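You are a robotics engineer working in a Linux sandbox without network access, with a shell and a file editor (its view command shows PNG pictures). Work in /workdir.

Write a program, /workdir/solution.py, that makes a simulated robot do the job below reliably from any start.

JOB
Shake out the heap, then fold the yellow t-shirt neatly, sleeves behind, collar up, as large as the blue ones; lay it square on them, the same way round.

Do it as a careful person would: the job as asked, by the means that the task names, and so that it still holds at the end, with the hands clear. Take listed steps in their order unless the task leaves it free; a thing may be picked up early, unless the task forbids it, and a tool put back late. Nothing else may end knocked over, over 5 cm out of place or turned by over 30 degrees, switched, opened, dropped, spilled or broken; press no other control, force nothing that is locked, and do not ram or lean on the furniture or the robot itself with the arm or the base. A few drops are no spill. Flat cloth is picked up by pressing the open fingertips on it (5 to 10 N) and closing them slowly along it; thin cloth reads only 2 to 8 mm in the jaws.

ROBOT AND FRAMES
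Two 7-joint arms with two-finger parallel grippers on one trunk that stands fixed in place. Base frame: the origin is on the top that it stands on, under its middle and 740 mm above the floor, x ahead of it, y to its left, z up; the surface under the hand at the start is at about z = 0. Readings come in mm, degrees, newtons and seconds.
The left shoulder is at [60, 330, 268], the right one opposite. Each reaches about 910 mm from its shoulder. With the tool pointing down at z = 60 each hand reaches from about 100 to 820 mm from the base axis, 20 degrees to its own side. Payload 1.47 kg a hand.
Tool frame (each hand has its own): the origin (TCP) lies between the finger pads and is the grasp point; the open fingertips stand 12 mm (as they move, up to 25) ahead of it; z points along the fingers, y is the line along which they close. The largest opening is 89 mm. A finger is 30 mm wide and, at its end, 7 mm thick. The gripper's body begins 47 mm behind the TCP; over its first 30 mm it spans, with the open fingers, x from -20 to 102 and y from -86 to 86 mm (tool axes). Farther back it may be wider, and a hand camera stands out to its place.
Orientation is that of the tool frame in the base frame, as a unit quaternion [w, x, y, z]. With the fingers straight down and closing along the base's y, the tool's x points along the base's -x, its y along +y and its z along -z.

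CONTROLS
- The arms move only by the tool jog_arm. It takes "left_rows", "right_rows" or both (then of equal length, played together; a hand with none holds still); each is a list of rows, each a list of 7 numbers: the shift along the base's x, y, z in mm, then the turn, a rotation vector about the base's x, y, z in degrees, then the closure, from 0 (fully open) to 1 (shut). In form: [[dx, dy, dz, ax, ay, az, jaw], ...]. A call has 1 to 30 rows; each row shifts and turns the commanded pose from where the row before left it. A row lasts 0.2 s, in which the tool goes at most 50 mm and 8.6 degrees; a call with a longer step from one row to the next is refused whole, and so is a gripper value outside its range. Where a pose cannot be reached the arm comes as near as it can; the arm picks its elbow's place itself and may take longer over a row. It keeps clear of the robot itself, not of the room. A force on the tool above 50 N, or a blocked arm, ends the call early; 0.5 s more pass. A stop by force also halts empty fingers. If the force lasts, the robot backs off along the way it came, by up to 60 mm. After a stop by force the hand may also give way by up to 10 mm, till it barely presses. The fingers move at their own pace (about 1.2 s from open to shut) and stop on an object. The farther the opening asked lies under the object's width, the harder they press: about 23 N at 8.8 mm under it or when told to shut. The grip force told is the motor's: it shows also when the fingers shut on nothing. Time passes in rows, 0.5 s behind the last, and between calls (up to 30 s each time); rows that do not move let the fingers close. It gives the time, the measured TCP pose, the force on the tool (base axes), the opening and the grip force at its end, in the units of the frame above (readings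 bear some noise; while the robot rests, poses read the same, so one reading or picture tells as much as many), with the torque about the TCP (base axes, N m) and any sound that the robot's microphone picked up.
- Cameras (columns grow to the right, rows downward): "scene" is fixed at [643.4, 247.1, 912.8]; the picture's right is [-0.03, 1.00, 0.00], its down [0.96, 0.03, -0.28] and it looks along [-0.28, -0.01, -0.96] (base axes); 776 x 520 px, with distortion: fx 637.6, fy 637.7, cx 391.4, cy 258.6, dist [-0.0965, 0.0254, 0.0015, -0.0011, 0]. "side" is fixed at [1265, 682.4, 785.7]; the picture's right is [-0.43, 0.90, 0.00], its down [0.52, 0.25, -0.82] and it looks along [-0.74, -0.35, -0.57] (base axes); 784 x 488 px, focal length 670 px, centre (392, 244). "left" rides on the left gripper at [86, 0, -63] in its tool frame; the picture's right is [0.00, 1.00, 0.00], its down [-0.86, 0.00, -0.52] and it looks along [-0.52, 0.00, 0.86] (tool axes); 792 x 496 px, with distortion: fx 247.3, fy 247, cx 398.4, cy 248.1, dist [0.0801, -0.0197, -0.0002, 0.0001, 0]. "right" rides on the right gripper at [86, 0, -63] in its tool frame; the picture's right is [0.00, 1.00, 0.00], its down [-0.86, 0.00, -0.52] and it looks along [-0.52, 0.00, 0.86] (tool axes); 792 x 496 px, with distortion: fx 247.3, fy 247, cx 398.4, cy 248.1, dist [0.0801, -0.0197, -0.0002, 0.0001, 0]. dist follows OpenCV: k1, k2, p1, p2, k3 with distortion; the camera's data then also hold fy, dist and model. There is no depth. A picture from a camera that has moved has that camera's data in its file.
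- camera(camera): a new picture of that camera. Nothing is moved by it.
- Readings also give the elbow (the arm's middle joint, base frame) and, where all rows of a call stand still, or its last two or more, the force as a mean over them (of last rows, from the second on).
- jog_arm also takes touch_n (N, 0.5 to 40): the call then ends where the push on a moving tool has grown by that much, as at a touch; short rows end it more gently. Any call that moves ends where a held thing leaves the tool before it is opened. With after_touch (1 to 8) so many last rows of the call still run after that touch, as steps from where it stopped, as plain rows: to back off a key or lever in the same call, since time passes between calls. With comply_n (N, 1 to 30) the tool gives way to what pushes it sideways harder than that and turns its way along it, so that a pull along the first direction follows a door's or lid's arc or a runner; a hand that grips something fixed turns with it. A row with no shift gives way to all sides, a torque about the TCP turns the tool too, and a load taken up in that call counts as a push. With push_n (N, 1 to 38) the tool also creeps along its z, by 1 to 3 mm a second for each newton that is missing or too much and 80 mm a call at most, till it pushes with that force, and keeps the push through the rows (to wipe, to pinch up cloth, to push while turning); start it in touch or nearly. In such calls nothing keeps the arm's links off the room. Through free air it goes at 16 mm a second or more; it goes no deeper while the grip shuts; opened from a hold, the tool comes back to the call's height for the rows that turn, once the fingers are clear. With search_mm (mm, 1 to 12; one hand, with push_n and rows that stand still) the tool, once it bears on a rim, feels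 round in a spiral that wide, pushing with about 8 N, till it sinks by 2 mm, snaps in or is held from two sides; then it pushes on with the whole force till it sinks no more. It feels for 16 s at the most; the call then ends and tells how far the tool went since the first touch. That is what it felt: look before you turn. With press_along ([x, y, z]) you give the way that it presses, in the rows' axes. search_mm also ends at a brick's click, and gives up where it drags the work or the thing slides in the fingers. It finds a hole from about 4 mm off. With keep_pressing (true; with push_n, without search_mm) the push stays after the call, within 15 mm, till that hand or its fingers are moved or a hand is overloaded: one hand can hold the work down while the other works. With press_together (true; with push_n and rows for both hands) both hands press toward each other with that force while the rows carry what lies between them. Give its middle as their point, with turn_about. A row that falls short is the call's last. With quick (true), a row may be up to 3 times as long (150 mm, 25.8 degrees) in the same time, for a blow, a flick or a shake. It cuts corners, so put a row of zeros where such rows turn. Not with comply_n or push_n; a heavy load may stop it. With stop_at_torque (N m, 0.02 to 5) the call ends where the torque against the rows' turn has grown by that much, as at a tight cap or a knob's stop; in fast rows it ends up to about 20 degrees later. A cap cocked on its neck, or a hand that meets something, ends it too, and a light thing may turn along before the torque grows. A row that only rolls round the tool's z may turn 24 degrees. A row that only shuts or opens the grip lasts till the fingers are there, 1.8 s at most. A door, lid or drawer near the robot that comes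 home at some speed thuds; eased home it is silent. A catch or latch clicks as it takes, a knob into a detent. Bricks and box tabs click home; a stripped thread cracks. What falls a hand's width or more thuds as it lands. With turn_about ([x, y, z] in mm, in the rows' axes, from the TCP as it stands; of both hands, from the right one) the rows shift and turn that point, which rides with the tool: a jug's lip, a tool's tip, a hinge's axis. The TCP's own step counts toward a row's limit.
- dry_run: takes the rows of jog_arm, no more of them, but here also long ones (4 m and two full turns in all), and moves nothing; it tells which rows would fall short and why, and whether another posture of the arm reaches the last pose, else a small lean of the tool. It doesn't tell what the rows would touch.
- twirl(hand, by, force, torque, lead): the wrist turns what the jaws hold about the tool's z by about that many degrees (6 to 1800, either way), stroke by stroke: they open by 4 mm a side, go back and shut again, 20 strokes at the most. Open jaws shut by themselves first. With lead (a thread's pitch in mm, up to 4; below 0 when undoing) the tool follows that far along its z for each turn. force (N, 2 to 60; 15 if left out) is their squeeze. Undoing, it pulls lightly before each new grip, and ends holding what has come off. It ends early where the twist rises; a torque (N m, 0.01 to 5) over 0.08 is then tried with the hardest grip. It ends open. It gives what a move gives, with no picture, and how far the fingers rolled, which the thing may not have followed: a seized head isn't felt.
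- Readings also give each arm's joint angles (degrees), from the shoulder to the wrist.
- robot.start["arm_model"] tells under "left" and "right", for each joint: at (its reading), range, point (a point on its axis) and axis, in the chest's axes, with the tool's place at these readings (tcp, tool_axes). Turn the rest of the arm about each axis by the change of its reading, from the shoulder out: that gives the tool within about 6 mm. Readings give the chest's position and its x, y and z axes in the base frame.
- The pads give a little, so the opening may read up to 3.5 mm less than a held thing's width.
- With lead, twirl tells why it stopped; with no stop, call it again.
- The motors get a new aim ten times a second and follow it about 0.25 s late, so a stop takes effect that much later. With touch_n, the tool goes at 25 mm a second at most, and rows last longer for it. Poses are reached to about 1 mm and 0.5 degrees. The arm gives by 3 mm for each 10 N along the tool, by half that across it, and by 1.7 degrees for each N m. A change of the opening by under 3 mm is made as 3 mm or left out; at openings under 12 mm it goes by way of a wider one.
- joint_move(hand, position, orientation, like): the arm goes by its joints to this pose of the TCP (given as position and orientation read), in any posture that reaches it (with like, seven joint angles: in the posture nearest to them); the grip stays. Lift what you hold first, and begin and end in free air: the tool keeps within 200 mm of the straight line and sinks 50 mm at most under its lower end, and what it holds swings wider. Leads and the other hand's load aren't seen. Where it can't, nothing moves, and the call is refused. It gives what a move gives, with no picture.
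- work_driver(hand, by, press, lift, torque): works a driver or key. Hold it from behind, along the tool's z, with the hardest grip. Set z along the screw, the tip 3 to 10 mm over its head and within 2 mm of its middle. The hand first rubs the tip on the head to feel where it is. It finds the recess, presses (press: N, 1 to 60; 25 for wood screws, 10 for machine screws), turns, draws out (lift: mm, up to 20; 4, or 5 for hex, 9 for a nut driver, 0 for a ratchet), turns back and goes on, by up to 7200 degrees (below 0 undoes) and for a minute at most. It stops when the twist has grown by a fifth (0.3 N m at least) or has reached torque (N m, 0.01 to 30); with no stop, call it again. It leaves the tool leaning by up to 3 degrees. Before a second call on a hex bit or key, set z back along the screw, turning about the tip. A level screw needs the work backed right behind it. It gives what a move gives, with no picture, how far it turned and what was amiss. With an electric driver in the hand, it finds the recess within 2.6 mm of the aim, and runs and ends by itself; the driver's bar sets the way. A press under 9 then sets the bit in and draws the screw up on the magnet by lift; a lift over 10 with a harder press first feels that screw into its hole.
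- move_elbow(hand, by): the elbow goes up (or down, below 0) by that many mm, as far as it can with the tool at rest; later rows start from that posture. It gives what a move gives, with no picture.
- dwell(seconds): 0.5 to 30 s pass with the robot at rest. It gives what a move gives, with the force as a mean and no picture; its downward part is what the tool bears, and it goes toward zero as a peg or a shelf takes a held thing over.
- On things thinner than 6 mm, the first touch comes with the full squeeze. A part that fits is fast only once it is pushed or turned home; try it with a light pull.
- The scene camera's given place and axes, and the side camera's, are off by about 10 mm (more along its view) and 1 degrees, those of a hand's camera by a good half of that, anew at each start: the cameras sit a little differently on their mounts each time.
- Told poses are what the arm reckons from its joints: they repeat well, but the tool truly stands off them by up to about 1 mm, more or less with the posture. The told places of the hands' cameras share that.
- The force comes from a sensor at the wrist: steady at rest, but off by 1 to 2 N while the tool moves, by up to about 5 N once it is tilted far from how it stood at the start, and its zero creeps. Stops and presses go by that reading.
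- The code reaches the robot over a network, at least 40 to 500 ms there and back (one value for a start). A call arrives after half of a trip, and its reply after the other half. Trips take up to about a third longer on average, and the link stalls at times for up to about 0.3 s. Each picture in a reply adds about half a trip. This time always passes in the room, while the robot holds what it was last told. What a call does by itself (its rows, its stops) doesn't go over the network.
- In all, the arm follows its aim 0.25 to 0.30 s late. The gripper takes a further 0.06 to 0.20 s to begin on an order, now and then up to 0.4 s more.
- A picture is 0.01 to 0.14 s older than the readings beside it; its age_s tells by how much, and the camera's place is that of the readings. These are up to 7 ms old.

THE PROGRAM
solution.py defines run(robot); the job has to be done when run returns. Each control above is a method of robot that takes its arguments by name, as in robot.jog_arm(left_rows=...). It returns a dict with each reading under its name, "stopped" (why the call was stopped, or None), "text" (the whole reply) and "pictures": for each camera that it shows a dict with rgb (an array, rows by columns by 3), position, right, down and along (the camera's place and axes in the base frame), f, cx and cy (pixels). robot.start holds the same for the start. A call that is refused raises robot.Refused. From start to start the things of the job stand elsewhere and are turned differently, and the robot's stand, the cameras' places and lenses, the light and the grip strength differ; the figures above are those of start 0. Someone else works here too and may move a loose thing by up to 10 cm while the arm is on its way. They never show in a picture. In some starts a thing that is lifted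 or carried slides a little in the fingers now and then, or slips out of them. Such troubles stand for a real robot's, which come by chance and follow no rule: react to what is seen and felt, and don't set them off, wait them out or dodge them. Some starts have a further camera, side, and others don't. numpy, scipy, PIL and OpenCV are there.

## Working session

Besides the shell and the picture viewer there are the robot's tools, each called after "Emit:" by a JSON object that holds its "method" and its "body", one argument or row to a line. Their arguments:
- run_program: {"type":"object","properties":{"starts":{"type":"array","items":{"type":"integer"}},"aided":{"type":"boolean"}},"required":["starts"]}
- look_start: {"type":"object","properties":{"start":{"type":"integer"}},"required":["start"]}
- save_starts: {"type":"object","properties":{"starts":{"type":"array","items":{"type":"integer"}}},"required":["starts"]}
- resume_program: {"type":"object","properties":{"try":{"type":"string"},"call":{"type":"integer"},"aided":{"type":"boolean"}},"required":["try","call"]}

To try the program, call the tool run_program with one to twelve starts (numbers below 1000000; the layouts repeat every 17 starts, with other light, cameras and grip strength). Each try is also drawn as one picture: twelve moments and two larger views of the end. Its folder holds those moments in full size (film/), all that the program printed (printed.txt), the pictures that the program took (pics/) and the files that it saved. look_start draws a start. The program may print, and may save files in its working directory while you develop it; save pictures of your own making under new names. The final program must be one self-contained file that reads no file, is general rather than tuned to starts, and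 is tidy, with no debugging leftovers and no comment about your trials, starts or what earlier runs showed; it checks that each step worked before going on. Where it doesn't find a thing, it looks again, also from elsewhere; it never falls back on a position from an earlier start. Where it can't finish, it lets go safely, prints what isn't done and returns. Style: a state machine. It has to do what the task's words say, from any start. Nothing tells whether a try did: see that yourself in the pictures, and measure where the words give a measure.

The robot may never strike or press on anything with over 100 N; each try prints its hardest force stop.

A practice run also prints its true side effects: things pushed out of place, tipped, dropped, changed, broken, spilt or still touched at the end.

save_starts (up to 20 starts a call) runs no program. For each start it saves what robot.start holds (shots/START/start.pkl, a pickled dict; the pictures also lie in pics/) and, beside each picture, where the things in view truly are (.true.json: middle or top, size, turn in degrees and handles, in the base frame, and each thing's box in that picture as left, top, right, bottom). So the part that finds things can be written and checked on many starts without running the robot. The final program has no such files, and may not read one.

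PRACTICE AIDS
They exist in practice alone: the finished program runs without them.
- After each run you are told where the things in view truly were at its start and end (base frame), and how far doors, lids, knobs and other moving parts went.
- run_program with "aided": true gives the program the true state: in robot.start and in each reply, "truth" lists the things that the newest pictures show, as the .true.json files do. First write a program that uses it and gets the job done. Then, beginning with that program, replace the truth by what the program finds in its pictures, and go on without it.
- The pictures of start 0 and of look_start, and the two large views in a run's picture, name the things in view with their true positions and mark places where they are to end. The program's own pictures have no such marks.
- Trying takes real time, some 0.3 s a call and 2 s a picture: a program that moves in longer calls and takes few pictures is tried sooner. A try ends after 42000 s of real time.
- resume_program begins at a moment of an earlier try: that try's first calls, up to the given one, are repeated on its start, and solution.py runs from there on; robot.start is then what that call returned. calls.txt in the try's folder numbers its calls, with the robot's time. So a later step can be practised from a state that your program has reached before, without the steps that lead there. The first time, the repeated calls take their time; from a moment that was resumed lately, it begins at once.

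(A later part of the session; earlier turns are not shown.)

```bash
cd /workdir; ls runs/016_start1; cat dev/ms.py; grep -v "^[0-9]* \(jog_arm\|camera\|joint_move\)" runs/016_start1/printed.txt | grep -v "^      " | cut -c1-400 | head -80
```

```text
c01_start.jpg
c07_laid.jpg
c09_s1_hs.jpg
c11_s-1_h.jpg
c13_s-1_s.jpg
c20_half.jpg
c30_pile.jpg
calls.txt
film
film.png
log.pkl
p02_shut_left.jpg
p03_shut_right.jpg
p04_down_left.jpg
p05_down_right.jpg
p06_down_side.jpg
p08_s1_hs_over_left.jpg
p10_s-1_h_over_left.jpg
p12_s-1_s_over_left.jpg
p14_half_mid_left.jpg
p15_half_mid_right.jpg
p16_half_mid_side.jpg
p17_half_over_left.jpg
p18_half_over_right.jpg
p19_half_over_side.jpg
p21_packet_side.jpg
p22_dragged_left.jpg
p23_dragged_side.jpg
p24_hang_left.jpg
p25_hang_right.jpg
p26_hang_scene.jpg
p27_hang_side.jpg
p28_laid_left.jpg
p29_laid_side.jpg
p31_end_side.jpg
pics
printed.txt
see_half.pkl
see_laid.pkl
see_pile.pkl
see_s-1_h.pkl
see_s-1_s.pkl
see_s1_hs.pkl
see_start.pkl
solution.py
"""python dev/ms.py COLS WIDTH 'glob[:x0,y0,x1,y1]' ..."""
import sys,glob,cv2,numpy as np
from pm import mont
items=[]
for a in sys.argv[3:]:
    g,*crop=a.split(':')
    for f in sorted(glob.glob('/workdir/runs/'+g)):
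        im=cv2.imread(f)
        if crop and 'side' not in f and 'scene' not in f: x0,y0,x1,y1=map(int,crop[0].split(',')); im=im[y0:y1,x0:x1]
        items.append((np.clip(im*min(115/np.median(im),2.5),0,255).astype('u1'),f.split('/runs/')[1][:3]+' '+f.split('/')[-1][:-4]))
mont(items,int(sys.argv[1]),int(sys.argv[2]))
EXPERIMENT 24.py 07:53:04
clock 07:53:04
  SEE start area 130280.0 {'size': None, 'top_z': 29.0, 'lies_open': 0.71, 'own_corners': [[694.0, 495.0, 2.0], [562.0, 173.0, 4.0], [203.0, 211.0, 4.0], [388.0, 638.0, 4.0]], 'neck': [375.0, 394.0, 2.0]}
[635.  323.7   0. ] 158.1725076367082
span 315.0608142085507
left yaw -71.8274923632918 twist -74.17250763670819
right yaw 28.172507636708204 twist 85.82749236329181
left yaw -71.8274923632918 twist -74.17250763670819
right yaw 28.172507636708204 twist 85.82749236329181
left yaw 108.1725076367082 twist -74.17250763670819
right yaw 28.172507636708204 twist 85.82749236329181
  COURSE left strain 0.5
  COURSE right strain 0.3
  AIM left [0. 6. 0.]
  AIM right [-1.5  4.5  0. ]
  GRIP shut l w2.9 g23 z2.9 f[-0.4 -0.5  5.7] r w2.6 g23 z6.3 f[-0.2  1.3  4.4]
  GRIP down l w2.9 g23 z9.7 f[ 1.  -1.3  0.7] r w2.6 g23 z8.1 f[-0.1  0.2 -0.1]
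REFUSED joint_move it found no way there; nothing moved
REFUSED joint_move it found no way there; nothing moved
REFUSED joint_move it found no way there; nothing moved
REFUSED joint_move it found no way there; nothing moved
  SEE laid area 184120.0 {'size': None, 'top_z': 16.0, 'lies_open': 0.98, 'own_corners': [[308.0, 543.0, 12.0], [226.0, 225.0, 4.0], [557.0, 29.0, 8.0], [681.0, 532.0, 1.0]], 'neck': [712.0, 258.0, 2.0]}
SPREAD [275.6 390.2   0. ] 344.50268470266747 [ 7.1  8.  -0.2  0.2 -7.8] 1 0.055309683
  COURSE left strain 0.0
  COURSE right strain 1.0
  AIM left [-6. -3.  0.]
  AIM right [-7.5 -1.5  0. ]
  GRIP shut l w2.9 g23 z1.7 f[0.1 0.5 4.7] r w3.5 g23 z1.6 f[0.2 0.3 4.2]
  GRIP over l w2.9 g23 z9.7 f[ 1.1 -1.1  1.7] r w3.5 g22 z10.9 f[0.1 0.  0.1]
  SEE s1_hs area 140056.0 {'size': None, 'top_z': 33.0, 'lies_open': 0.77, 'own_corners': [[307.0, 543.0, 11.0], [264.0, 345.0, 13.0], [635.0, 325.0, 14.0], [681.0, 532.0, 1.0]], 'neck': [711.0, 258.0, 2.0]}
  FRAME
   [264.4 395.3   0. ]
   344.6
   [108. 111. 113. 113. 115. 115. 116. 115. 116. 116. 115. 115. 115. 115. 114. 114. 114. 113. 115. 115. 115. 115. 116. 115. 114. 111. 111.]
   [167. 170. 170. 168. 168. 169. 169. 169. 168. 168. 168. 168. 167. 167. 167. 167. 168. 211. 220. 224. 233. 242. 251. 237. 216. 188. 160.]
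  COURSE left strain 0.4
  AIM left [-3.  -4.5  0. ]
  GRIP shut l w2.9 g22 z4.9 f[ 0.6 -0.7  1.7] r w89.0 g0 z434.0 f[-0.5  0.4 -0.3]
  GRIP over l w2.9 g23 z15.2 f[-0.1  0.4  0.7] r w89.0 g0 z434.0 f[-0.3  0.7 -0.3]
  SEE s-1_h area 126968.0 {'size': None, 'top_z': 33.0, 'lies_open': 0.7, 'own_corners': [[282.0, 451.0, 19.0], [264.0, 346.0, 13.0], [634.0, 326.0, 14.0], [661.0, 539.0, 2.0]], 'neck': [710.0, 260.0, 2.0]}
  FRAME
   [261.6 390.3   0. ]
   344.7
   [108. 111. 113. 115. 115. 116. 116. 116. 116. 116. 117. 116. 117. 116. 116. 115. 114. 114. 114. 115. 115. 115. 115. 115. 112. 110. 110.]
   [105. 106. 106. 108. 111. 117. 121. 123. 126. 128. 130. 134. 137. 139. 144. 148. 200. 209. 219. 234. 249. 241. 226. 207. 188. 167. 144.]
  COURSE left strain 0.0
REFUSED joint_move it found no way there; nothing moved
REFUSED joint_move it found no way there; nothing moved
REFUSED joint_move it found no way there; nothing moved
REFUSED joint_move it found no way there; nothing moved
REFUSED joint_move it found no way there; nothing moved
  AIM left [0.  4.5 0. ]
  GRIP shut l w3.8 g6 z1.4 f[ 0.3 -1.3  4.6] r w89.0 g0 z231.8 f[-0.1  0.4 -0.3]
  GRIP over l w3.8 g6 z23.4 f[-0.3  0.8 -0.6] r w89.0 g0 z231.8 f[-0.1  0.4 -0.2]
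  SEE s-1_s area 107376.0 {'size': None, 'top_z': 33.0, 'lies_open': 0.59, 'own_corners': [[286.0, 435.0, 15.0], [264.0, 346.0, 13.0], [635.0, 327.0, 9.0], [591.0, 293.0, 19.0]], 'neck': [710.0, 260.0, 2.0]}
  FRAME
   [266.8 395.4   0. ]
   344.7
   [109. 111. 112. 114. 115. 116. 116. 117. 117. 117. 117. 116. 116. 116. 116. 116. 115. 115. 114. 115. 114. 114. 114. 114. 113. 109. 109.]
   [104. 106. 106. 109. 111. 113. 114. 116. 116. 116. 117. 117. 116. 115. 116. 116. 118. 116. 114. 113. 113. 113. 112. 111. 112. 110. 110.]
  FRAME
   [266.8 395.5   0. ]
   344.7
   [109. 111. 113. 114. 115. 116. 116. 118. 117. 117. 117. 117. 116. 116. 116. 116. 116. 115. 114. 115. 115. 114. 114. 114. 114. 110. 109.]
   [104. 106. 106. 109. 111. 113. 113. 116. 116. 116. 116. 117. 115. 115. 115. 116. 118. 115. 114. 112. 112. 113. 112. 111. 111. 109. 110.]
  COURSE left strain 2.5
  COURSE right strain 0.0
  AIM left [-6.  0.  0.]
  AIM right [-4.5  0.   0. ]
  GRIP shut l w1.9 g23 z8.0 f[ 0.4 -0.9  3.9] r w3.5 g23 z10.5 f[-1.3  1.1  5. ]
  GRIP over l w1.9 g23 z28.3 f[ 0.2 -1.1  0.2] r w3.5 g23 z26.9 f[0.6 1.  0.6]
  SEE half area 52948.0 {'size': None, 'top_z': 49.0, 'lies_open': 0.3, 'own_corners': [[287.0, 441.0, 14.0], [264.0, 346.0, 9.0], [318.0, 334.0, 9.0], [418.0, 439.0, 9.0]], 'neck': [263.0, 381.0, 7.0]}
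BOX [362.3 355.4   0. ] 162.76694708409184 [242.  213.1]
  COURSE left strain 1.5
  AIM left [-3.  -1.5  0. ]
  GRIP shut l w4.8 g23 z4.6 f[0.1 0.2 5.5] r w89.0 g0 z220.1 f[-0.3  0.3 -0.2]
  GRIP hang l w4.8 g22 z299.0 f[-0.1  0.7 -1.4] r w89.0 g0 z220.0 f[-0.3  0.3 -0.1]
  SEE pile area 34192.0 {'size': None, 'top_z': 106.0, 'lies_open': 0.26, 'own_corners': [[156.0, 145.0, 12.0], [157.0, 74.0, 29.0], [132.0, -12.0, 14.0], [198.0, 163.0, 38.0]], 'neck': [178.0, 73.0, 53.0]}
BOX [-9.9 26.6] -15.867189380151046 [182.8 206.6]
END 08:27:16
```

```bash
cd /workdir; cat dev/lib.py dev/spots.py dev/mock.py dev/mock0.py /tmp/dry.py dev/why.py; ls data shots | head -80
```

```text
import glob,pickle,json,sys,time
exec(compile(''.join(open(f).read() for f in sorted(glob.glob('/workdir/src/[a-z]_*.py'))),'/tmp/all_src.py','exec'))
open('/tmp/all_src.py','w').write(''.join(open(f).read() for f in sorted(glob.glob('/workdir/src/[a-z]_*.py'))))
np.set_printoptions(precision=1,suppress=True,linewidth=160)
ROOMS={**{i:(45,1032,430) for i in(0,1,8,11)},**{i:(-45,530,545) for i in(3,4,5,12,13,16)},**{i:(-45,622,545) for i in(2,6,7,10)},9:(-45,718,555),14:(135,290,425),15:(45,430,418)}
def start(i): return pickle.load(open(f'/workdir/shots/{i}/start.pkl','rb'))
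def arms_of(s): return {h:Arm(s['arm_model'][h],np.array(s['chest position']),h=='left') for h in HANDS}
def loadview(f):
    p=json.load(open(f.replace('.png','.json'))); p['rgb']=cv2.imread(f)[...,::-1].copy(); return View(p)
def recs(f):
    with open(f,'rb') as fh:
        while True:
            try: yield pickle.load(fh)
            except EOFError: return
import sys; sys.path.insert(0,'/workdir/dev')
from lib import *
from mock0 import Kin
PILES={2:(-211,99,50),3:(-262,231,44),4:(-268,172,38),5:(-237,176,20),6:(-201,173,65),7:(-189,150,49),9:(-164,121,61),10:(-172,147,35),12:(-227,122,50),13:(-271,166,27),16:(-295,261,60),15:(-250,-420,45)}
def true_pile(i):
    k=Kin(i); b=[t for t in k.truth if 'blue' in t['name']]
    if b and i%17 not in(15,): return Box(b[0]['centre'],b[0]['yaw']+90,(205,226),41.)
    x,y,a=PILES[i%17]; return Box([x,y,0],a,(205,226),41.)
def setup(i):
    k=Kin(i); room=k.room; room.pile=true_pile(i); T=[time.time()]; h=Handler(Body(k),room); size=np.array([208.,234.]); T+=[time.time()]
    C=Carrier(h,size); T+=[time.time()]; S=Spots(h,C); T+=[time.time()]; S.T=np.diff(T); return k,h,C,S,size
def canvas(room,h):
    im=np.full((440,440,3),255,'u1'); px=lambda p:np.stack([220-p[...,1]/4.6,240-p[...,0]/4.6],-1).astype('i4')
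    c=np.array([(room.end-a)*room.axes[0]+(room.wall-b)*room.axes[1] for a,b in((0,0),(1430,0),(1430,810),(0,810))]); cv2.fillPoly(im,[px(c)],(190,215,225)); cv2.line(im,px(c[0]),px(c[1]),(0,0,0),3)
    for p,r in h.posts: cv2.circle(im,px(p),int(r/4.6),(60,60,60),-1)
    cv2.fillPoly(im,[px(room.pile.corners())],(200,140,60)); cv2.circle(im,px(room.pile.at([0,100])),4,(90,40,0),-1); return im,px
def info(p): return p and {hd[0]:(round(float(x.strain),1),round(np.degrees(np.arccos(-x.frames[1][2,2])))) for hd,x in p[1].items()}
class HH: span,hang,width=300,450,340
if __name__=='__main__':
    ims=[]
    for i in map(int,sys.argv[1:]):
        k,h,C,S,size=setup(i); im,px=canvas(h.room,h)
        L={s:S.layings(HANDS,HH,lambda side:S.folding+1000*(side!=s))[0] for s in(1,-1)}; c,f,paths=min(L.values(),key=lambda l:l[0])
        print(i,S.T,{s:(round(l[0]),l[1].origin[:2].round().tolist(),int(l[1].angle),int(l[2]['left'][0,2])) for s,l in L.items()})
        cv2.polylines(im,[px(f.at(pattern()[:len(pattern())//2])),px(f.at(pattern()[len(pattern())//2:]))],False,(0,140,220),2)
        for (held,tg),out in zip([side_fold(f,s,104) for s in(1,-1)]+[half_fold(f,234)],(f.side,-f.side,f.up)):
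            t=time.time(); ways=h.hands_for([(Grip(a,out,FOLD_OPENING),b) for a,b in zip(held,tg)]); print('   fold %.0f'%fold_cost(h,held,tg).min(),info(h.plan_any([o for _,o in ways],fold_keys)),'%.0fs'%(time.time()-t),end='')
        print(); shirt=Box(f.at([0,117]),f.angle+180,size)
        for step in range(3):
            t=time.time()
            for n,(c,goal,options) in enumerate(C.moves(shirt)[:4]):
                p=h.plan_any(options,lambda *a:draw_keys(h.room,*a))
                if p: break
            print('   move',n,'%.1f'%c,info(p),'misfit %.0f'%C.misfit(goal),'%.0fs'%(time.time()-t),end='')
            if not p: break
            for x in p[1].values(): cv2.polylines(im,[px(x.positions[:-2])],False,(0,0,255) if len(p[1])==1 else (0,140,0),1)
            shirt=goal; cv2.polylines(im,[px(goal.corners())],True,(0,0,0),1)
            if C.misfit(goal)<15: break
        print(flush=True); cv2.putText(im,str(i),(5,20),0,.7,(0,0,0),2); ims.append(im)
    while len(ims)%3: ims.append(ims[0]*0)
    cv2.imwrite('/tmp/m.jpg',np.vstack([np.hstack(ims[i:i+3]) for i in range(0,len(ims),3)]))
"""stand-in robot with the local cloth and drawn pictures"""
import sys; sys.path.insert(0,'/workdir/dev')
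import acts,draw,gen,cloth,os
from lib import *
from mock0 import Kin,Refused
from spots import true_pile
def band():
    out=[]
    for front in(0,1):
        im=np.ones((500,560),'u1')
        for s in(1,-1): cv2.polylines(im,[(np.array(cloth.neckline(front))*[s,1]+[280,10]).round().astype('i4')],False,0,1)
        out.append(1-.25*(cv2.distanceTransform(im,cv2.DIST_L2,5)<14))
    return np.concatenate(out).astype('f4')
BAND=band()
class Mock(Kin):
    def __init__(s,i,seed=0,state='heap',slip=0.):
        super().__init__(i); s.rng=r=np.random.default_rng(seed+i); s.pile=s.room.pile=true_pile(i); s.slip=slip
        s.c=gen.Cloth(16.5,int(r.integers(20)),ell=r.uniform(11,15),mu=r.uniform(.4,.6),mug=.45,th=2.6,soft=.1); acts.heap(s.c,r)
        y=[t for t in s.truth if 'yellow' in t['name']]; at=np.array(y[0]['centre'])*[1,1,0]
        s.c.set(s.c.x[:,:3]-np.r_[s.c.x[:,:2].mean(0),0]+at); s.c.boxes([(s.pile.origin,np.array([s.pile.side,s.pile.up,UP]),[*(s.pile.size/2-12),29],12)])
        s.err={k:(r.normal(size=3)*(6 if k=='scene' else 3.3),spin(r.normal(size=3)*np.radians(.6 if k=='scene' else .33))) for k in('scene',*HANDS)}
        s.held={}; s.lag={}; s.awake=False; s.sq={h:0. for h in HANDS}
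    def tip(s,h): return [a[0] for a in s.arms[h].pose(s.q[h][None])]
    def reply(s,stopped=None):
        r=super().reply(stopped); r['truth']=[]
        for h in HANDS:
            p,R=s.tip(h); r[h+'_position']=(p-TIP*R[:,2]).tolist(); r[h+'_width']=max(s.w[h],3.5*(h in s.c.pins))
        return r
    def step(s,T):
        s.t+=T
        if not s.c.pins and s.c.speed<3 and not s.awake: return
        s.awake=False
        for _ in range(max(int(round(T/.05)),1)):
            for h in s.c.pins:
                p,R=s.tip(h); a=s.lag[h]; a[0]+=(p-a[0])*.38; a[1]+=(a[0]-a[1])*.38; a[2]=spin(.25*turn_between(a[2],R))@a[2]
                s.sq[h]+=(np.clip(1-s.w[h]/s.held[h],0,1)-s.sq[h])*.4
            s.c.advance(.05,{h:(s.lag[h][1],s.lag[h][2],s.sq[h]) for h in s.c.pins})
    def jog_arm(s,left_rows=None,right_rows=None,quick=False,push_n=None,touch_n=None,**k):
        rows={h:np.array(r) for h,r in(('left',left_rows),('right',right_rows)) if r is not None}; n=len(next(iter(rows.values())))
        assert n<=30 and not(quick and push_n); cmd={h:s.tip(h) for h in rows}; stop=None
        def go(h):
            q,m=s.arms[h].follow(s.q[h][None],*cmd[h],4); s.q[h]=q[0]
            if m[0]>10: print('   MOCK miss',h,m)
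        if push_n:
            for h in rows:
                p,R=cmd[h]; g=41.*(s.pile.outside(p)<0); z=s.c.layers(p)[0]; p[2]=g+max((z[0]-g)*.45 if len(z) else 0,3); go(h)
                s.c.grab(h,p.copy(),R,s.w[h]); s.held[h]=s.w[h]; s.lag[h]=[p.copy(),p.copy(),R]; s.sq[h]=0.
        for j in range(n):
            parts=4 if touch_n else 1
            for _ in range(parts):
                for h,r in rows.items():
                    assert norm(r[j,:3])<=50*(1+2*quick) and norm(r[j,3:6])<=8.6*(1+2*quick) and 0<=r[j,6]<=1,r[j]
                    p,R=cmd[h]; R2=spin(np.radians(r[j,3:6])/parts)@R; cmd[h]=[p+r[j,:3]/parts+TIP*(R2-R)[:,2],R2]; go(h); w=89*(1-r[j,6])
                    if h in s.c.pins and (w>s.w[h]+1 and w>20 or cmd[h][0][2]>60 and s.rng.random()<s.slip):
                        s.c.drop(h); s.awake=True
                        if w<5: stop='the held thing left the tool'
                    s.w[h]=w
                s.check('jog'); s.step(.1 if touch_n else .2)
                if touch_n and len(s.c.pins)==2:
                    u=unit(cmd['left'][0]-cmd['right'][0])
                    if acts.tension(s.c,'right')@u-acts.tension(s.c,'left')@u>1.1: stop='touch'
                if stop: break
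            if stop: break
        s.step(.5); return s.reply(stop)
    def joint_move(s,hand,position,orientation,like):
        assert not s.c.pins; r=super().joint_move(hand,position,orientation,like); s.c.settle(1.); s.c.speed=0; return r
    def camera(s,camera):
        p=dict(s.start['pictures'][camera]); p.pop('dist',None); p.pop('fy',None)
        if camera in HANDS:
            P,R=s.tip(camera); ax=CAMERA_AXES@R.T; p.update(position=P+R@CAMERA_PLACE,right=ax[0],down=ax[1],along=ax[2])
        v=View(p); eye=v.position+s.err[camera][0]; H,W=p['rgb'].shape[:2]; u,w=np.meshgrid(np.arange(W),np.arange(H))
        ray=(np.stack([(u-p['cx'])/p['f'],(w-p['cy'])/p['f'],1+0*u],-1)@v.axes@s.err[camera][1]).astype('f4'); ok=ray[...,2]<-.02
        hit=lambda z:eye+ray*((z-eye[2])/np.minimum(ray[...,2:],-.02)); g=hit(0.)
        im=np.where((ok&(s.room.on_table(g)>0))[...,None],[130,120,100],[110,110,110]).astype('f4'); zp=np.full((H,W),-1.)
        for z in(2,14,26,38):
            q=hit(z); m=ok&(s.pile.outside(q)<0); zp[m]=z; im[m]=np.array([70,95,135])*(.8 if z<38 else 1)
        loc=s.pile.local(q)-[0,s.pile.size[1]/2-4]; im[m&(np.abs(norm(loc)-58)<7)]*=.8
        x=s.c.x[:,:3]; pr=eye[:2]+(x[:,:2]-eye[:2])*eye[2]/np.maximum(eye[2]-x[:,2:],20); o=pr.min(0)-10; size=min(int((pr.max(0)-o).max()/2)+10,700)
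        z,a,b,_=draw.geometry(s.c,s.c.x,o,2.,size,eye,0.); n=np.abs(b[...,2])/(norm(b[...,:3])+1e-6)
        lum=(.55+.45*n)*cv2.remap(BAND,np.stack([a[...,0]+280,a[...,1]+10+500*(a[...,3]>1.5)],-1).astype('f4'),None,cv2.INTER_LINEAR)
        m=((g[...,:2]-o)/2).astype('f4'); zc=cv2.remap(z,m,None,cv2.INTER_NEAREST,borderValue=-1); lum=cv2.remap(lum.astype('f4'),m,None,cv2.INTER_LINEAR); m=ok&(zc>0)&(zc>zp-3)
        im[m]=lum[m][:,None]*[150,122,32]; p['rgb']=np.clip(im+s.rng.normal(size=im.shape),0,255).astype('u1'); s.t+=.2
        return dict(stopped=None,text='',pictures={camera:p},truth=[])
if __name__=='__main__':
    import hooks
    for a in sys.argv[1:]:
        i,seed=(list(map(int,a.split(':')))+[0])[:2]; d=f'/tmp/mock/{i}'; os.system(f'rm -rf {d}; mkdir -p {d}'); os.chdir(d); print('=== MOCK',a); t=time.time()
        m=Mock(i,seed,slip=float(os.environ.get('SLIP',0))); hooks.QUIET=True; hooks.run(m); loc=m.pile.local(m.c.x[:,:3].astype(float))
        print('=== END',a,'extent',loc.min(0),loc.max(0),'sim %.0f s, real %.0f s'%(m.t,time.time()-t),flush=True)
"""kinematics-only stand-in for the robot: catches exceptions"""
import sys; sys.path.insert(0,'/workdir/dev')
from lib import *
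class Refused(Exception): pass
class Kin:
    Refused=Refused
    def __init__(s,i):
        s.start=start(i); s.arms=arms_of(s.start); s.q={h:np.radians(s.start[h+'_joint angles']) for h in HANDS}; s.w={h:88.8 for h in HANDS}; s.t=0
        a,e,w=ROOMS[i%17]; s.room=Room(a,e,w); s.pl=Planner(s.arms,s.room); s.minc=999; s.i=i
        th={}
        for f in glob.glob(f'/workdir/shots/{i}/pics/*.true.json'):
            for t in json.load(open(f))['things']: th[(t['name'],t['centre'][2])]=t
        s.truth=s.start['truth']=sorted(th.values(),key=lambda t:(t['name'][0]!='y',-t['centre'][2]))
    def reply(s,stopped=None):
        r=dict(stopped=stopped,text='',time=round(s.t,1),truth=s.truth)
        for h in HANDS:
            p,R=s.arms[h].pose(s.q[h][None]); x,y,z,w=Rotation.from_matrix(R[0]).as_quat()
            r.update({h+'_position':p[0].tolist(),h+'_orientation':[w,x,y,z],h+'_joint angles':np.degrees(s.q[h]).tolist(),h+'_width':max(s.w[h],4),h+'_force':[0,0,0],h+'_gripper_force':0})
        return r
    def check(s,what):
        c=min(s.pl.clearance(h,s.q[h][None],s.arms[other(h)].spheres(s.q[other(h)][None])[0])[0] for h in HANDS)
        if c<10 and c<s.minc-3: print('   MOCK clearance',round(c),what,{h:(round(s.room.gaps(s.arms[h].spheres(s.q[h][None])[0])[4:].min()),int(s.room.gaps(s.arms[h].spheres(s.q[h][None])[0])[4:].argmin()+4),round(s.pl.clearance(h,s.q[h][None])[0]),s.arms[h].pose(s.q[h][None])[0][0].round().tolist()) for h in HANDS})
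        s.minc=c if c<10 else 999
    def jog_arm(s,left_rows=None,right_rows=None,quick=False,**k):
        rows={h:np.array(r) for h,r in(('left',left_rows),('right',right_rows)) if r is not None}
        cmd={h:[a[0] for a in s.arms[h].pose(s.q[h][None])] for h in rows}; n=len(next(iter(rows.values())))
        assert n<=30 and not(quick and 'push_n' in k)
        for j in range(n):
            for h,r in rows.items():
                assert norm(r[j,:3])<=50*(1+2*quick) and norm(r[j,3:6])<=8.6*(1+2*quick) and 0<=r[j,6]<=1,r[j]
                cmd[h]=[cmd[h][0]+r[j,:3],spin(np.radians(r[j,3:6]))@cmd[h][1]]
                q,m=s.arms[h].follow(s.q[h][None],*cmd[h],4); s.q[h]=q[0]; s.w[h]=89*(1-r[j,6])
                if m[0]>10: print('   MOCK miss',h,m)
            s.check('jog')
        s.t+=n*.2+.5; return s.reply()
    def joint_move(s,hand,position,orientation,like):
        a=s.q[hand]; b=np.radians(like)
        for t in np.linspace(0,1,12): s.q[hand]=a+t*(b-a); s.check('jm')
        s.t+=1.5+np.abs(b-a).max()*1.5; return s.reply()
    def dwell(s,seconds): s.t+=seconds; return s.reply()
    def camera(s,camera):
        p=dict(s.start['pictures'][camera])
        if camera in HANDS:
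            P,R=[a[0] for a in s.arms[camera].pose(s.q[camera][None])]; ax=CAMERA_AXES@R.T
            p.update(position=P+R@CAMERA_PLACE,right=ax[0],down=ax[1],along=ax[2])
        v=View(p); im=np.zeros_like(p['rgb']); im[:]=(130,120,100)
        cv2.fillPoly(im,[v.project(np.array(s.truth[0]['corners'])*[1,1,0]).astype('i4')],(150,120,40)); p['rgb']=im
        return dict(stopped=None,text='',pictures={camera:p},truth=s.truth)
"""dry run of a lab file on the local cloth:  dry.py FILE [start]"""
import sys,os; sys.path.insert(0,'/workdir/dev')
import lab,mock,lib,aid
from lib import *
src=open(sys.argv[1]).read()
os.makedirs('/tmp/dry',exist_ok=True); os.chdir('/tmp/dry'); os.system('rm -f *')
m=mock.Mock(int(sys.argv[2]) if sys.argv[2:] else 1); F=lab.F1
m.c.flat(); x=m.c.x[:,:3].astype(float); uv=x[:,:2]-[x[:,0].mean(),x[:,1].min()]; m.c.set(F.at(uv)+x[:,2:]*UP); m.c.settle(.5)
m.start['pictures'].pop('side',0); m.err['side']=m.err['scene']; m.start['pictures']['side']=m.start['pictures']['scene']; m.err={k:(m.err[k][0]*(k=='scene'),m.err[k][1]) for k in m.err}; lib.camera_shift=lambda *a:np.zeros(3)
env=dict(vars(lab)); env['robot']=m; exec(src,env)
from spots import *
def why(h,c,others):
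    arm=h.body.arms[c.hand]; q=c.postures; cen=arm.spheres(q); room=h.room.gaps(cen)[:,4:]
    own=sphere_gaps(cen[:,WRIST:],RADII[WRIST:],cen[:,:SHOULDER+1],RADII[:SHOULDER+1])+5; ot=sphere_gaps(cen,RADII,others,RADII)
    sp=np.degrees(np.minimum(q-arm.limits[:,0],arm.limits[:,1]-q))
    print(' ',c.hand,'strain %.1f'%c.strain)
    for k in range(len(q)):
        m=norm(arm.pose(q[k:k+1])[0][0]-c.positions[k]); s=[f'{n} {v.min():.0f}@{v.argmin()+o}' for n,v,o,l in(('room',room[k],4,18),('own',own[k],WRIST,18),('other',ot[k],0,18),('joint',sp[k],1,4)) if v.min()<l]+[f'miss {m:.0f}']*int(m>5)
        if s: print('     ',k,c.positions[k].round(),*s)
def spy(h):
    old=h.planner.shape
    def shape(hand,keys,others,**k):
        c=old(hand,keys,others,**k)
        if c.strain>10: why(h,c,others)
        return c
    h.planner.shape=shape
if __name__=='__main__':
    k,h,C,S,size=setup(5); spy(h); f=Frame([555,46,0],216.); held,tg=half_fold(f,234)
    ways=h.hands_for([(Grip(a,f.up,FOLD_OPENING),b) for a,b in zip(held,tg)]); print([w[0] for w in ways]); print(info(h.plan_any([ways[0][1]],fold_keys)))
    k,h,C,S,size=setup(9); spy(h); f=Frame([610,-37,0],204.); shirt=Box(f.at([0,117]),f.angle+180,size)
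    for c,goal,options in C.moves(shirt)[:2]: print(c,[list(o) for o in options]); print(info(h.plan_any(options,lambda *a:draw_keys(h.room,*a))))
data:
g1.pkl
g2.pkl
src_007
t0.net
t1.net

shots:
0
1
10
11
12
13
14
15
16
17
18
19
2
20
21
22
23
24
25
26
27
28
29
3
30
31
32
33
4
5
6
7
8
9
```

```bash
cd /workdir; python dev/ms.py 3 520 '016_start1/c07*' '016_start1/c13*' '016_start1/c20*' '016_start1/p16*' '016_start1/p19*' '016_start1/p21*'
```

```text
(no output)
```

View /tmp/m.jpg

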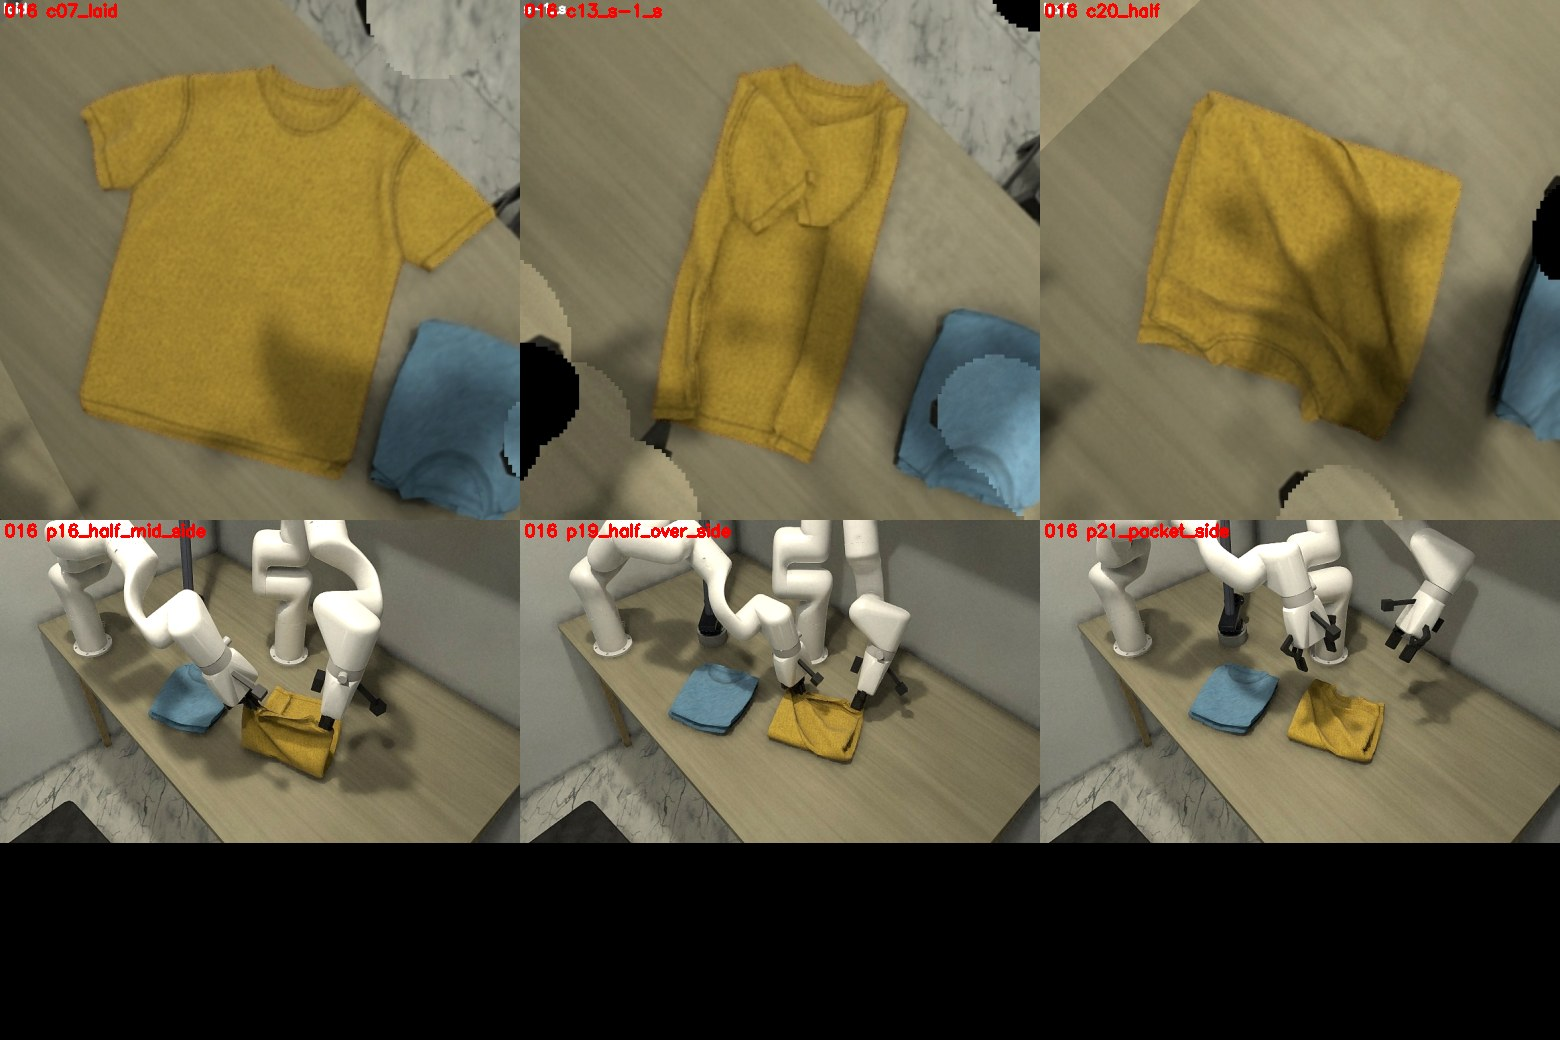

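```bash
cd /workdir; python dev/ms.py 2 780 '016_start1/p22*' '016_start1/p23*' '016_start1/p14*' '016_start1/p15*'; grep -n "" runs/016_start1/calls.txt | sed -n '1,3p;100,215p' | cut -c1-130
```

```text
1:1 8.2 s dry_run
2:2 8.4 s camera
3:3 8.7 s camera
100:100 219.2 s camera
101:101 225.9 s joint_move
102:102 229.1 s joint_move
103:103 238.7 s joint_move
104:104 240.8 s joint_move
105:105 241.0 s camera
106:106 241.3 s camera
107:107 241.5 s camera
108:108 248.2 s joint_move
109:109 251.1 s joint_move
110:110 251.3 s camera
111:111 251.8 s camera
112:112 253.9 s jog_arm
113:113 255.9 s jog_arm
114:114 256.0 s camera
115:115 256.3 s camera
116:116 262.3 s jog_arm
117:117 262.4 s camera
118:118 262.7 s camera
119:119 262.9 s camera
120:120 265.1 s jog_arm
121:121 268.0 s joint_move
122:122 269.7 s joint_move
123:123 271.4 s joint_move
124:124 272.7 s joint_move
125:125 273.8 s joint_move
126:126 275.1 s jog_arm
127:127 276.6 s joint_move
128:128 276.8 s camera
129:129 277.0 s camera
130:130 277.3 s camera
131:131 286.3 s joint_move
132:132 288.6 s joint_move
133:133 291.1 s joint_move
134:134 293.4 s joint_move
135:135 295.2 s joint_move
136:136 296.4 s joint_move
137:137 296.6 s camera
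138:138 297.1 s camera
139:139 299.8 s jog_arm
140:140 301.8 s jog_arm
141:141 305.0 s jog_arm
142:142 305.1 s camera
143:143 307.3 s jog_arm
144:144 311.1 s joint_move
145:145 312.7 s joint_move
146:146 315.1 s joint_move
147:147 315.2 s camera
148:148 315.5 s camera
149:149 315.7 s camera
150:150 321.2 s joint_move
151:151 324.2 s joint_move
152:152 324.4 s camera
153:153 326.2 s jog_arm
154:154 328.2 s jog_arm
155:155 330.1 s jog_arm
156:156 330.3 s camera
157:157 332.3 s jog_arm
158:158 335.6 s joint_move
159:159 337.6 s joint_move
160:160 337.8 s camera
161:161 338.0 s camera
162:162 338.2 s camera
163:163 340.8 s joint_move
164:164 343.3 s joint_move
165:165 345.5 s joint_move
166:166 347.0 s jog_arm
167:167 348.8 s jog_arm
168:168 351.3 s joint_move
169:169 351.5 s camera
170:170 354.0 s jog_arm
171:171 356.1 s jog_arm
172:172 359.1 s jog_arm
173:173 359.3 s camera
174:174 361.6 s jog_arm
175:175 364.3 s joint_move
176:176 365.9 s joint_move
177:177 369.3 s joint_move
178:178 369.4 s camera
179:179 369.7 s camera
180:180 369.9 s camera
181:181 376.1 s joint_move
182:182 378.8 s joint_move
183:183 380.0 s joint_move
184:184 381.4 s joint_move
185:185 381.6 s camera
186:186 382.0 s camera
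187:187 384.1 s jog_arm
188:188 386.1 s jog_arm
189:189 389.3 s jog_arm
190:190 389.5 s camera
191:191 389.7 s camera
192:192 390.0 s camera
193:193 392.9 s jog_arm
194:194 393.1 s camera
195:195 393.3 s camera
196:196 393.6 s camera
197:197 395.7 s jog_arm
198:198 400.9 s joint_move
199:199 402.2 s joint_move
200:200 402.3 s camera
201:201 402.6 s camera
202:202 402.8 s camera
203:203 403.6 s camera
204:204 406.5 s joint_move
205:205 408.9 s joint_move
206:206 409.1 s camera
207:207 410.9 s jog_arm
208:208 412.9 s jog_arm
209:209 414.4 s jog_arm
210:210 414.6 s camera
211:211 414.8 s camera
212:212 417.3 s jog_arm
213:213 417.5 s camera
214:214 417.7 s camera
215:215 417.9 s camera
```

View /tmp/m.jpg

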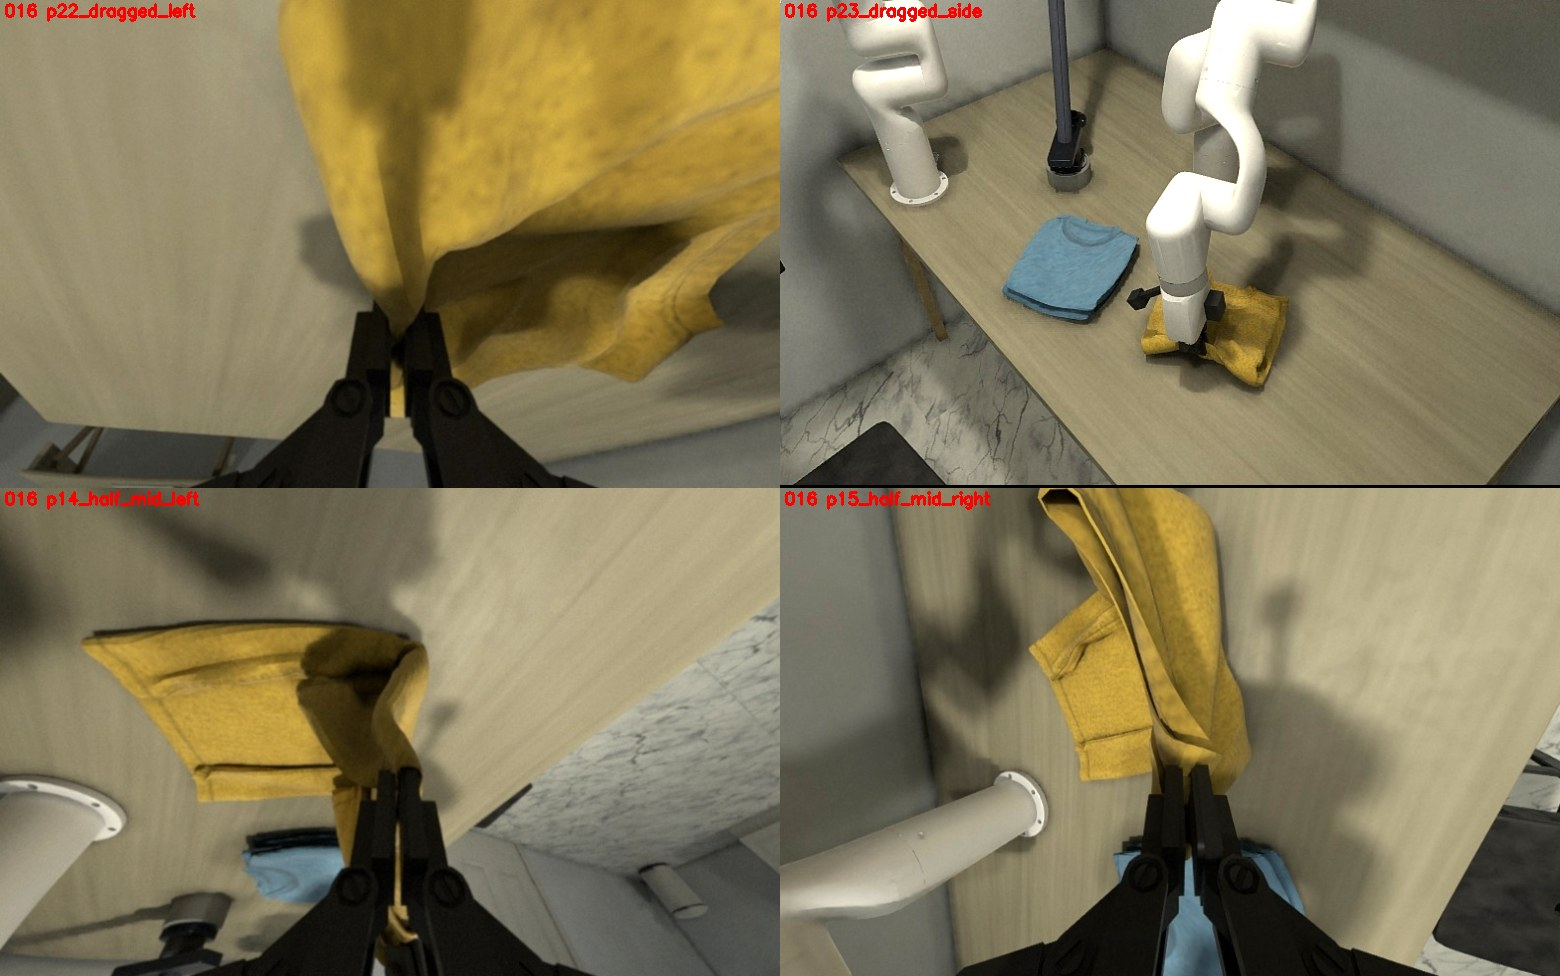

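```bash
cd /workdir; cat >> dev/lab.py <<'EOF'

def tip(outline,near,outward,radius=60):
    rim=outline.rim[norm(outline.rim-at_height(near,0))<radius]; out=rim@outward; w=np.maximum(out-out.max()+14,0); p=w@rim/w.sum()
    return p+outward*(out.max()-p@outward)
def fold_keys3(grip,aim,yaw,base):
    target,crease,pull=aim; way=target-grip.held; radius=max(norm(way[:2])/2,28); twist=wrap(2*(crease-yaw)); ahead=heading(2*crease-bearing(grip.outward))
    arc=[(s,grip.held+s*way+e*radius*UP+pull*min(s*5,1,(1-s)*8)) for s,e in((.12,.33),(.3,.68),(.5,.85),(.7,.66),(.88,.31),(1,0))]; beyond=target+28*ahead
    keys=grip.keys(yaw,base)
    for (s,p),lean in zip(arc+[(1,beyond+3*UP),(1,beyond+HOVER*UP)],FOLD_LEANS):
        forced=easy_lean(p-base); keys.append(Key(p,yaw+s*twist,6+lean+forced+.15*p[2],28+forced,15,-lean*max(1-forced/25,0)*ahead))
    return keys
def best_plan(h,jobs,keys):
    for _ in range(5):
        p=h.plan_any([o for _,o in h.hands_for(jobs)],keys)
        if p: return p
def do(L,plan,tag,height,speed,stops=()):
    g,c=plan; describe(c); L.take(g,c,height); n=len(next(iter(c.values())).positions); k=2
    for stop in (*stops,n-2):
        L.rows(c).along(c,range(k,stop),speed).play(); k=stop; L.grip(tag); L.snap(f'{tag}{stop}',[*c,L.cam] if stop<n-2 else [L.cam])
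    let_go2(L,c)
def half(L,F,alpha=45,over=25,depth=13,z=22,pull=4):
    hem=100-np.mean([L.outline.extent(F.at([x,100]),-F.up) for x in(-80,0,80)]); jobs=[]; top=200+np.mean([L.outline.extent(F.at([x,200]),F.up) for x in(-54,54)]); print('hem',hem,'top',top)
    for s in(1,-1):
        out=heading(F.angle-s*alpha); g=Grip(tip(L.outline,F.at([s*110,450]),out)+6*UP,out,depth); jobs.append((g,(mirror(F,g,1,(hem+top-over)/2,z),F.angle+90,s*pull*F.side)))
    do(L,best_plan(L.handler,jobs,fold_keys3),'half',8,240,[5])
def track_keys(grip,track,yaw,base):
    places,angles=track; keys=grip.keys(yaw,base); end=places[-1]+22*heading(angles[-1])
    for p,a in zip([*places,end+3*UP,end+HOVER*UP],[*angles,angles[-1],angles[-1]]):
        forced=easy_lean(p-base); keys.append(Key(p,yaw+a-angles[0],14+forced,25+forced,10,-28*max(1-forced/25,0)*heading(a)))
    return keys
def tow(L,g,length,turn,z=16,tag='tow'):
    n=max(int(length/60),2); a=bearing(g.outward)+np.linspace(0,turn,n+1); p=at_height(g.held,z)+25*g.outward+np.r_[[0*UP],np.cumsum(length/n*heading((a[1:]+a[:-1])/2),0)]
    do(L,best_plan(L.handler,[(g,(p,a))],track_keys),tag,15,150)
def look_packet(L,tag,at,angle,height=15):
    L.see(tag,ring(at,190),height,half=220); b=L.outline.box().facing(angle); print('BOX',tag,b.origin,round(b.angle,1),b.size); L.side(tag); return b
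def lift_keys(grip,aim,yaw,base):
    b,goal,z=aim; local=b.local(grip.held); hang=b.size[1]/2+local[1]; turn=wrap(goal.angle-b.angle); wide=local+[4*np.sign(local[0]),0]; keys=grip.keys(yaw,base)
    for f,t,back,up in((b,0,.2*hang,.35*hang),(b,0,.7*hang,.9*hang),(b,0,.9*hang,hang+z+25),(goal,turn,hang+25,hang+z+25),(goal,turn,hang+15,.92*hang+z),(goal,turn,.55*hang,.55*hang+z),(goal,turn,.15*hang,.18*hang+z+12)):
        keys.append(Key(f.at(wide-[0,back])+up*UP,yaw+t,15+.15*up,28+.1*up,20))
    ahead=heading(bearing(grip.outward)+turn); end=goal.at(local)+(z+16)*UP
    return keys+[Key(p,yaw+turn,20,25,12,-24*ahead) for p in(end,end+26*ahead+3*UP,end+26*ahead+HOVER*UP)]
def corner_grip(L,b,corner,alpha=45,depth=14,z=8):
    out=unit(b.side*corner[0]*np.sin(np.radians(alpha))+b.up*corner[1]*np.cos(np.radians(alpha))); return Grip(tip(L.outline,b.at(np.array(corner)*b.size/2),out)+z*UP,out,depth)
EOF
cat > q/25.py <<'EOF'
L=X(robot,1,(287,59,164)); L.outline=pickle.load(open('/workdir/runs/016_start1/see_s-1_s.pkl','rb'))[0]; F=Frame([266.8,395.5,0],344.7); pile=L.room.pile
half(L,F); b=look_packet(L,'half',F.at([0,110]),F.angle+180)
try:
    tow(L,Grip(b.origin-b.up*L.outline.extent(b.origin,-b.up)+8*UP,-b.up,12),100,0,tag='mid'); b=look_packet(L,'mid',b.origin-100*b.up,b.angle)
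except Exception: traceback.print_exc(file=sys.stdout); L.handler.let_go_anywhere()
try:
    g=corner_grip(L,b,(-1,-1)); tow(L,g,130,-15); b=look_packet(L,'tow',b.origin+130*g.outward,b.angle-8)
except Exception: traceback.print_exc(file=sys.stdout); L.handler.let_go_anywhere()
jobs=[(corner_grip(L,b,(s,1),45,15),(b,pile,41)) for s in(1,-1)]
do(L,best_plan(L.handler,jobs,lift_keys),'lift',15,260,[5]); b=look_packet(L,'pile',pile.origin,pile.angle,55); print(pile.local(b.origin))
EOF
cat > /tmp/chk.py <<'EOF'
import sys; sys.path.insert(0,'/workdir/dev')
import lab
from lab import *
from mock0 import Kin
k=Kin(1); L=Lab.__new__(X); L.room=k.room; L.room.pile=pile=Box([287,59,0],164,(210,233),41.); L.body=Body(k); L._h=None
L.outline=pickle.load(open('/workdir/runs/016_start1/see_s-1_s.pkl','rb'))[0]; F=Frame([266.8,395.5,0],344.7)
lab.do=lambda L,plan,*a:describe(plan[1])
half(L,F); L.outline=pickle.load(open('/workdir/runs/016_start1/see_half.pkl','rb'))[0]; b=L.outline.box().facing(164)
tow(L,Grip(b.origin-b.up*L.outline.extent(b.origin,-b.up)+8*UP,-b.up,12),100,0)
g=corner_grip(L,b,(-1,-1)); tow(L,g,130,-15)
describe(best_plan(L.handler,[(corner_grip(L,b,(s,1),45,15),(b,pile,41)) for s in(1,-1)],lift_keys)[1])
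EOF
python /tmp/chk.py
```

```text
hem -2.3333333333333286 top 475.5
  COURSE left strain 1.3
       [717. 368. 117.] yaw 122 lean 24 toward -86
       [717. 368.  10.] yaw 120 lean 17 toward -82
       [657. 376.  80.] yaw 111 lean 15 toward -97
       [585. 397. 158.] yaw 100 lean 24 toward -115
       [506. 419. 199.] yaw 80 lean 36 toward -114
       [426. 441. 162.] yaw 65 lean 31 toward -116
       [354. 460.  92.] yaw 49 lean 29 toward -113
       [305. 470.  27.] yaw 29 lean 27 toward -93
       [291. 494.  30.] yaw 30 lean 26 toward -96
       [291. 494. 134.] yaw 28 lean 30 toward -110
  COURSE right strain 0.0
       [686. 187. 120.] yaw 40 lean 37 toward 79
       [686. 187.  16.] yaw 34 lean 41 toward 44
       [626. 212.  90.] yaw 38 lean 37 toward 93
       [547. 232. 175.] yaw 57 lean 50 toward 93
       [461. 256. 214.] yaw 72 lean 40 toward 112
       [374. 279. 172.] yaw 84 lean 30 toward 127
       [296. 301.  93.] yaw 108 lean 13 toward 134
       [246. 319.  25.] yaw 124 lean 13 toward 71
       [221. 305.  27.] yaw 123 lean 8 toward 86
       [221. 305. 130.] yaw 120 lean 12 toward 85
  COURSE left strain 0.0
       [451. 328. 114.] yaw 72 lean 6 toward 154
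       [451. 328.   8.] yaw 73 lean 6 toward 160
       [461. 325.  18.] yaw 73 lean 28 toward 160
       [509. 310.  18.] yaw 73 lean 28 toward 162
       [557. 295.  18.] yaw 73 lean 28 toward 160
       [578. 289.  21.] yaw 73 lean 28 toward 162
       [578. 289. 123.] yaw 73 lean 27 toward 164
  COURSE left strain 0.0
       [419. 232. 114.] yaw -153 lean 7 toward 134
       [419. 232.   9.] yaw -153 lean 6 toward 138
       [423. 224.  18.] yaw -153 lean 28 toward 121
       [450. 165.  18.] yaw -160 lean 26 toward 115
       [468. 102.  18.] yaw -167 lean 27 toward 105
       [473.  81.  21.] yaw -167 lean 27 toward 105
       [473.  81. 123.] yaw -167 lean 27 toward 104
  COURSE left strain 1.7
       [301. 477. 122.] yaw 39 lean 35 toward -133
       [301. 477.  15.] yaw 20 lean 26 toward -146
       [346. 454.  75.] yaw 23 lean 37 toward -168
       [437. 426. 181.] yaw 35 lean 47 toward 170
       [473. 415. 266.] yaw 43 lean 47 toward -166
       [438. 109. 268.] yaw 6 lean 59 toward -136
       [429. 112. 227.] yaw 38 lean 52 toward -165
       [333. 139. 156.] yaw 32 lean 48 toward -170
       [260. 160.  97.] yaw 29 lean 44 toward -149
       [232. 164.  66.] yaw 22 lean 38 toward -120
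       [219. 187.  67.] yaw 23 lean 27 toward -132
       [219. 187. 169.] yaw 29 lean 28 toward -135
  COURSE right strain 9.5
       [225. 291. 118.] yaw -59 lean 20 toward 102
       [225. 291.  10.] yaw -55 lean 9 toward 81
       [278. 283.  76.] yaw -57 lean 13 toward 167
       [377. 252. 190.] yaw -66 lean 20 toward 168
       [416. 240. 278.] yaw -66 lean 20 toward 121
       [388. -68. 277.] yaw -59 lean 18 toward 170
       [378. -65. 233.] yaw -65 lean 10 toward -163
       [274. -35. 160.] yaw -56 lean 34 toward -127
       [194. -12.  96.] yaw -66 lean 21 toward 135
       [166.   0.  62.] yaw -65 lean 19 toward 76
       [143. -13.  63.] yaw -64 lean 12 toward 84
       [143. -13. 166.] yaw -54 lean 14 toward -21
```

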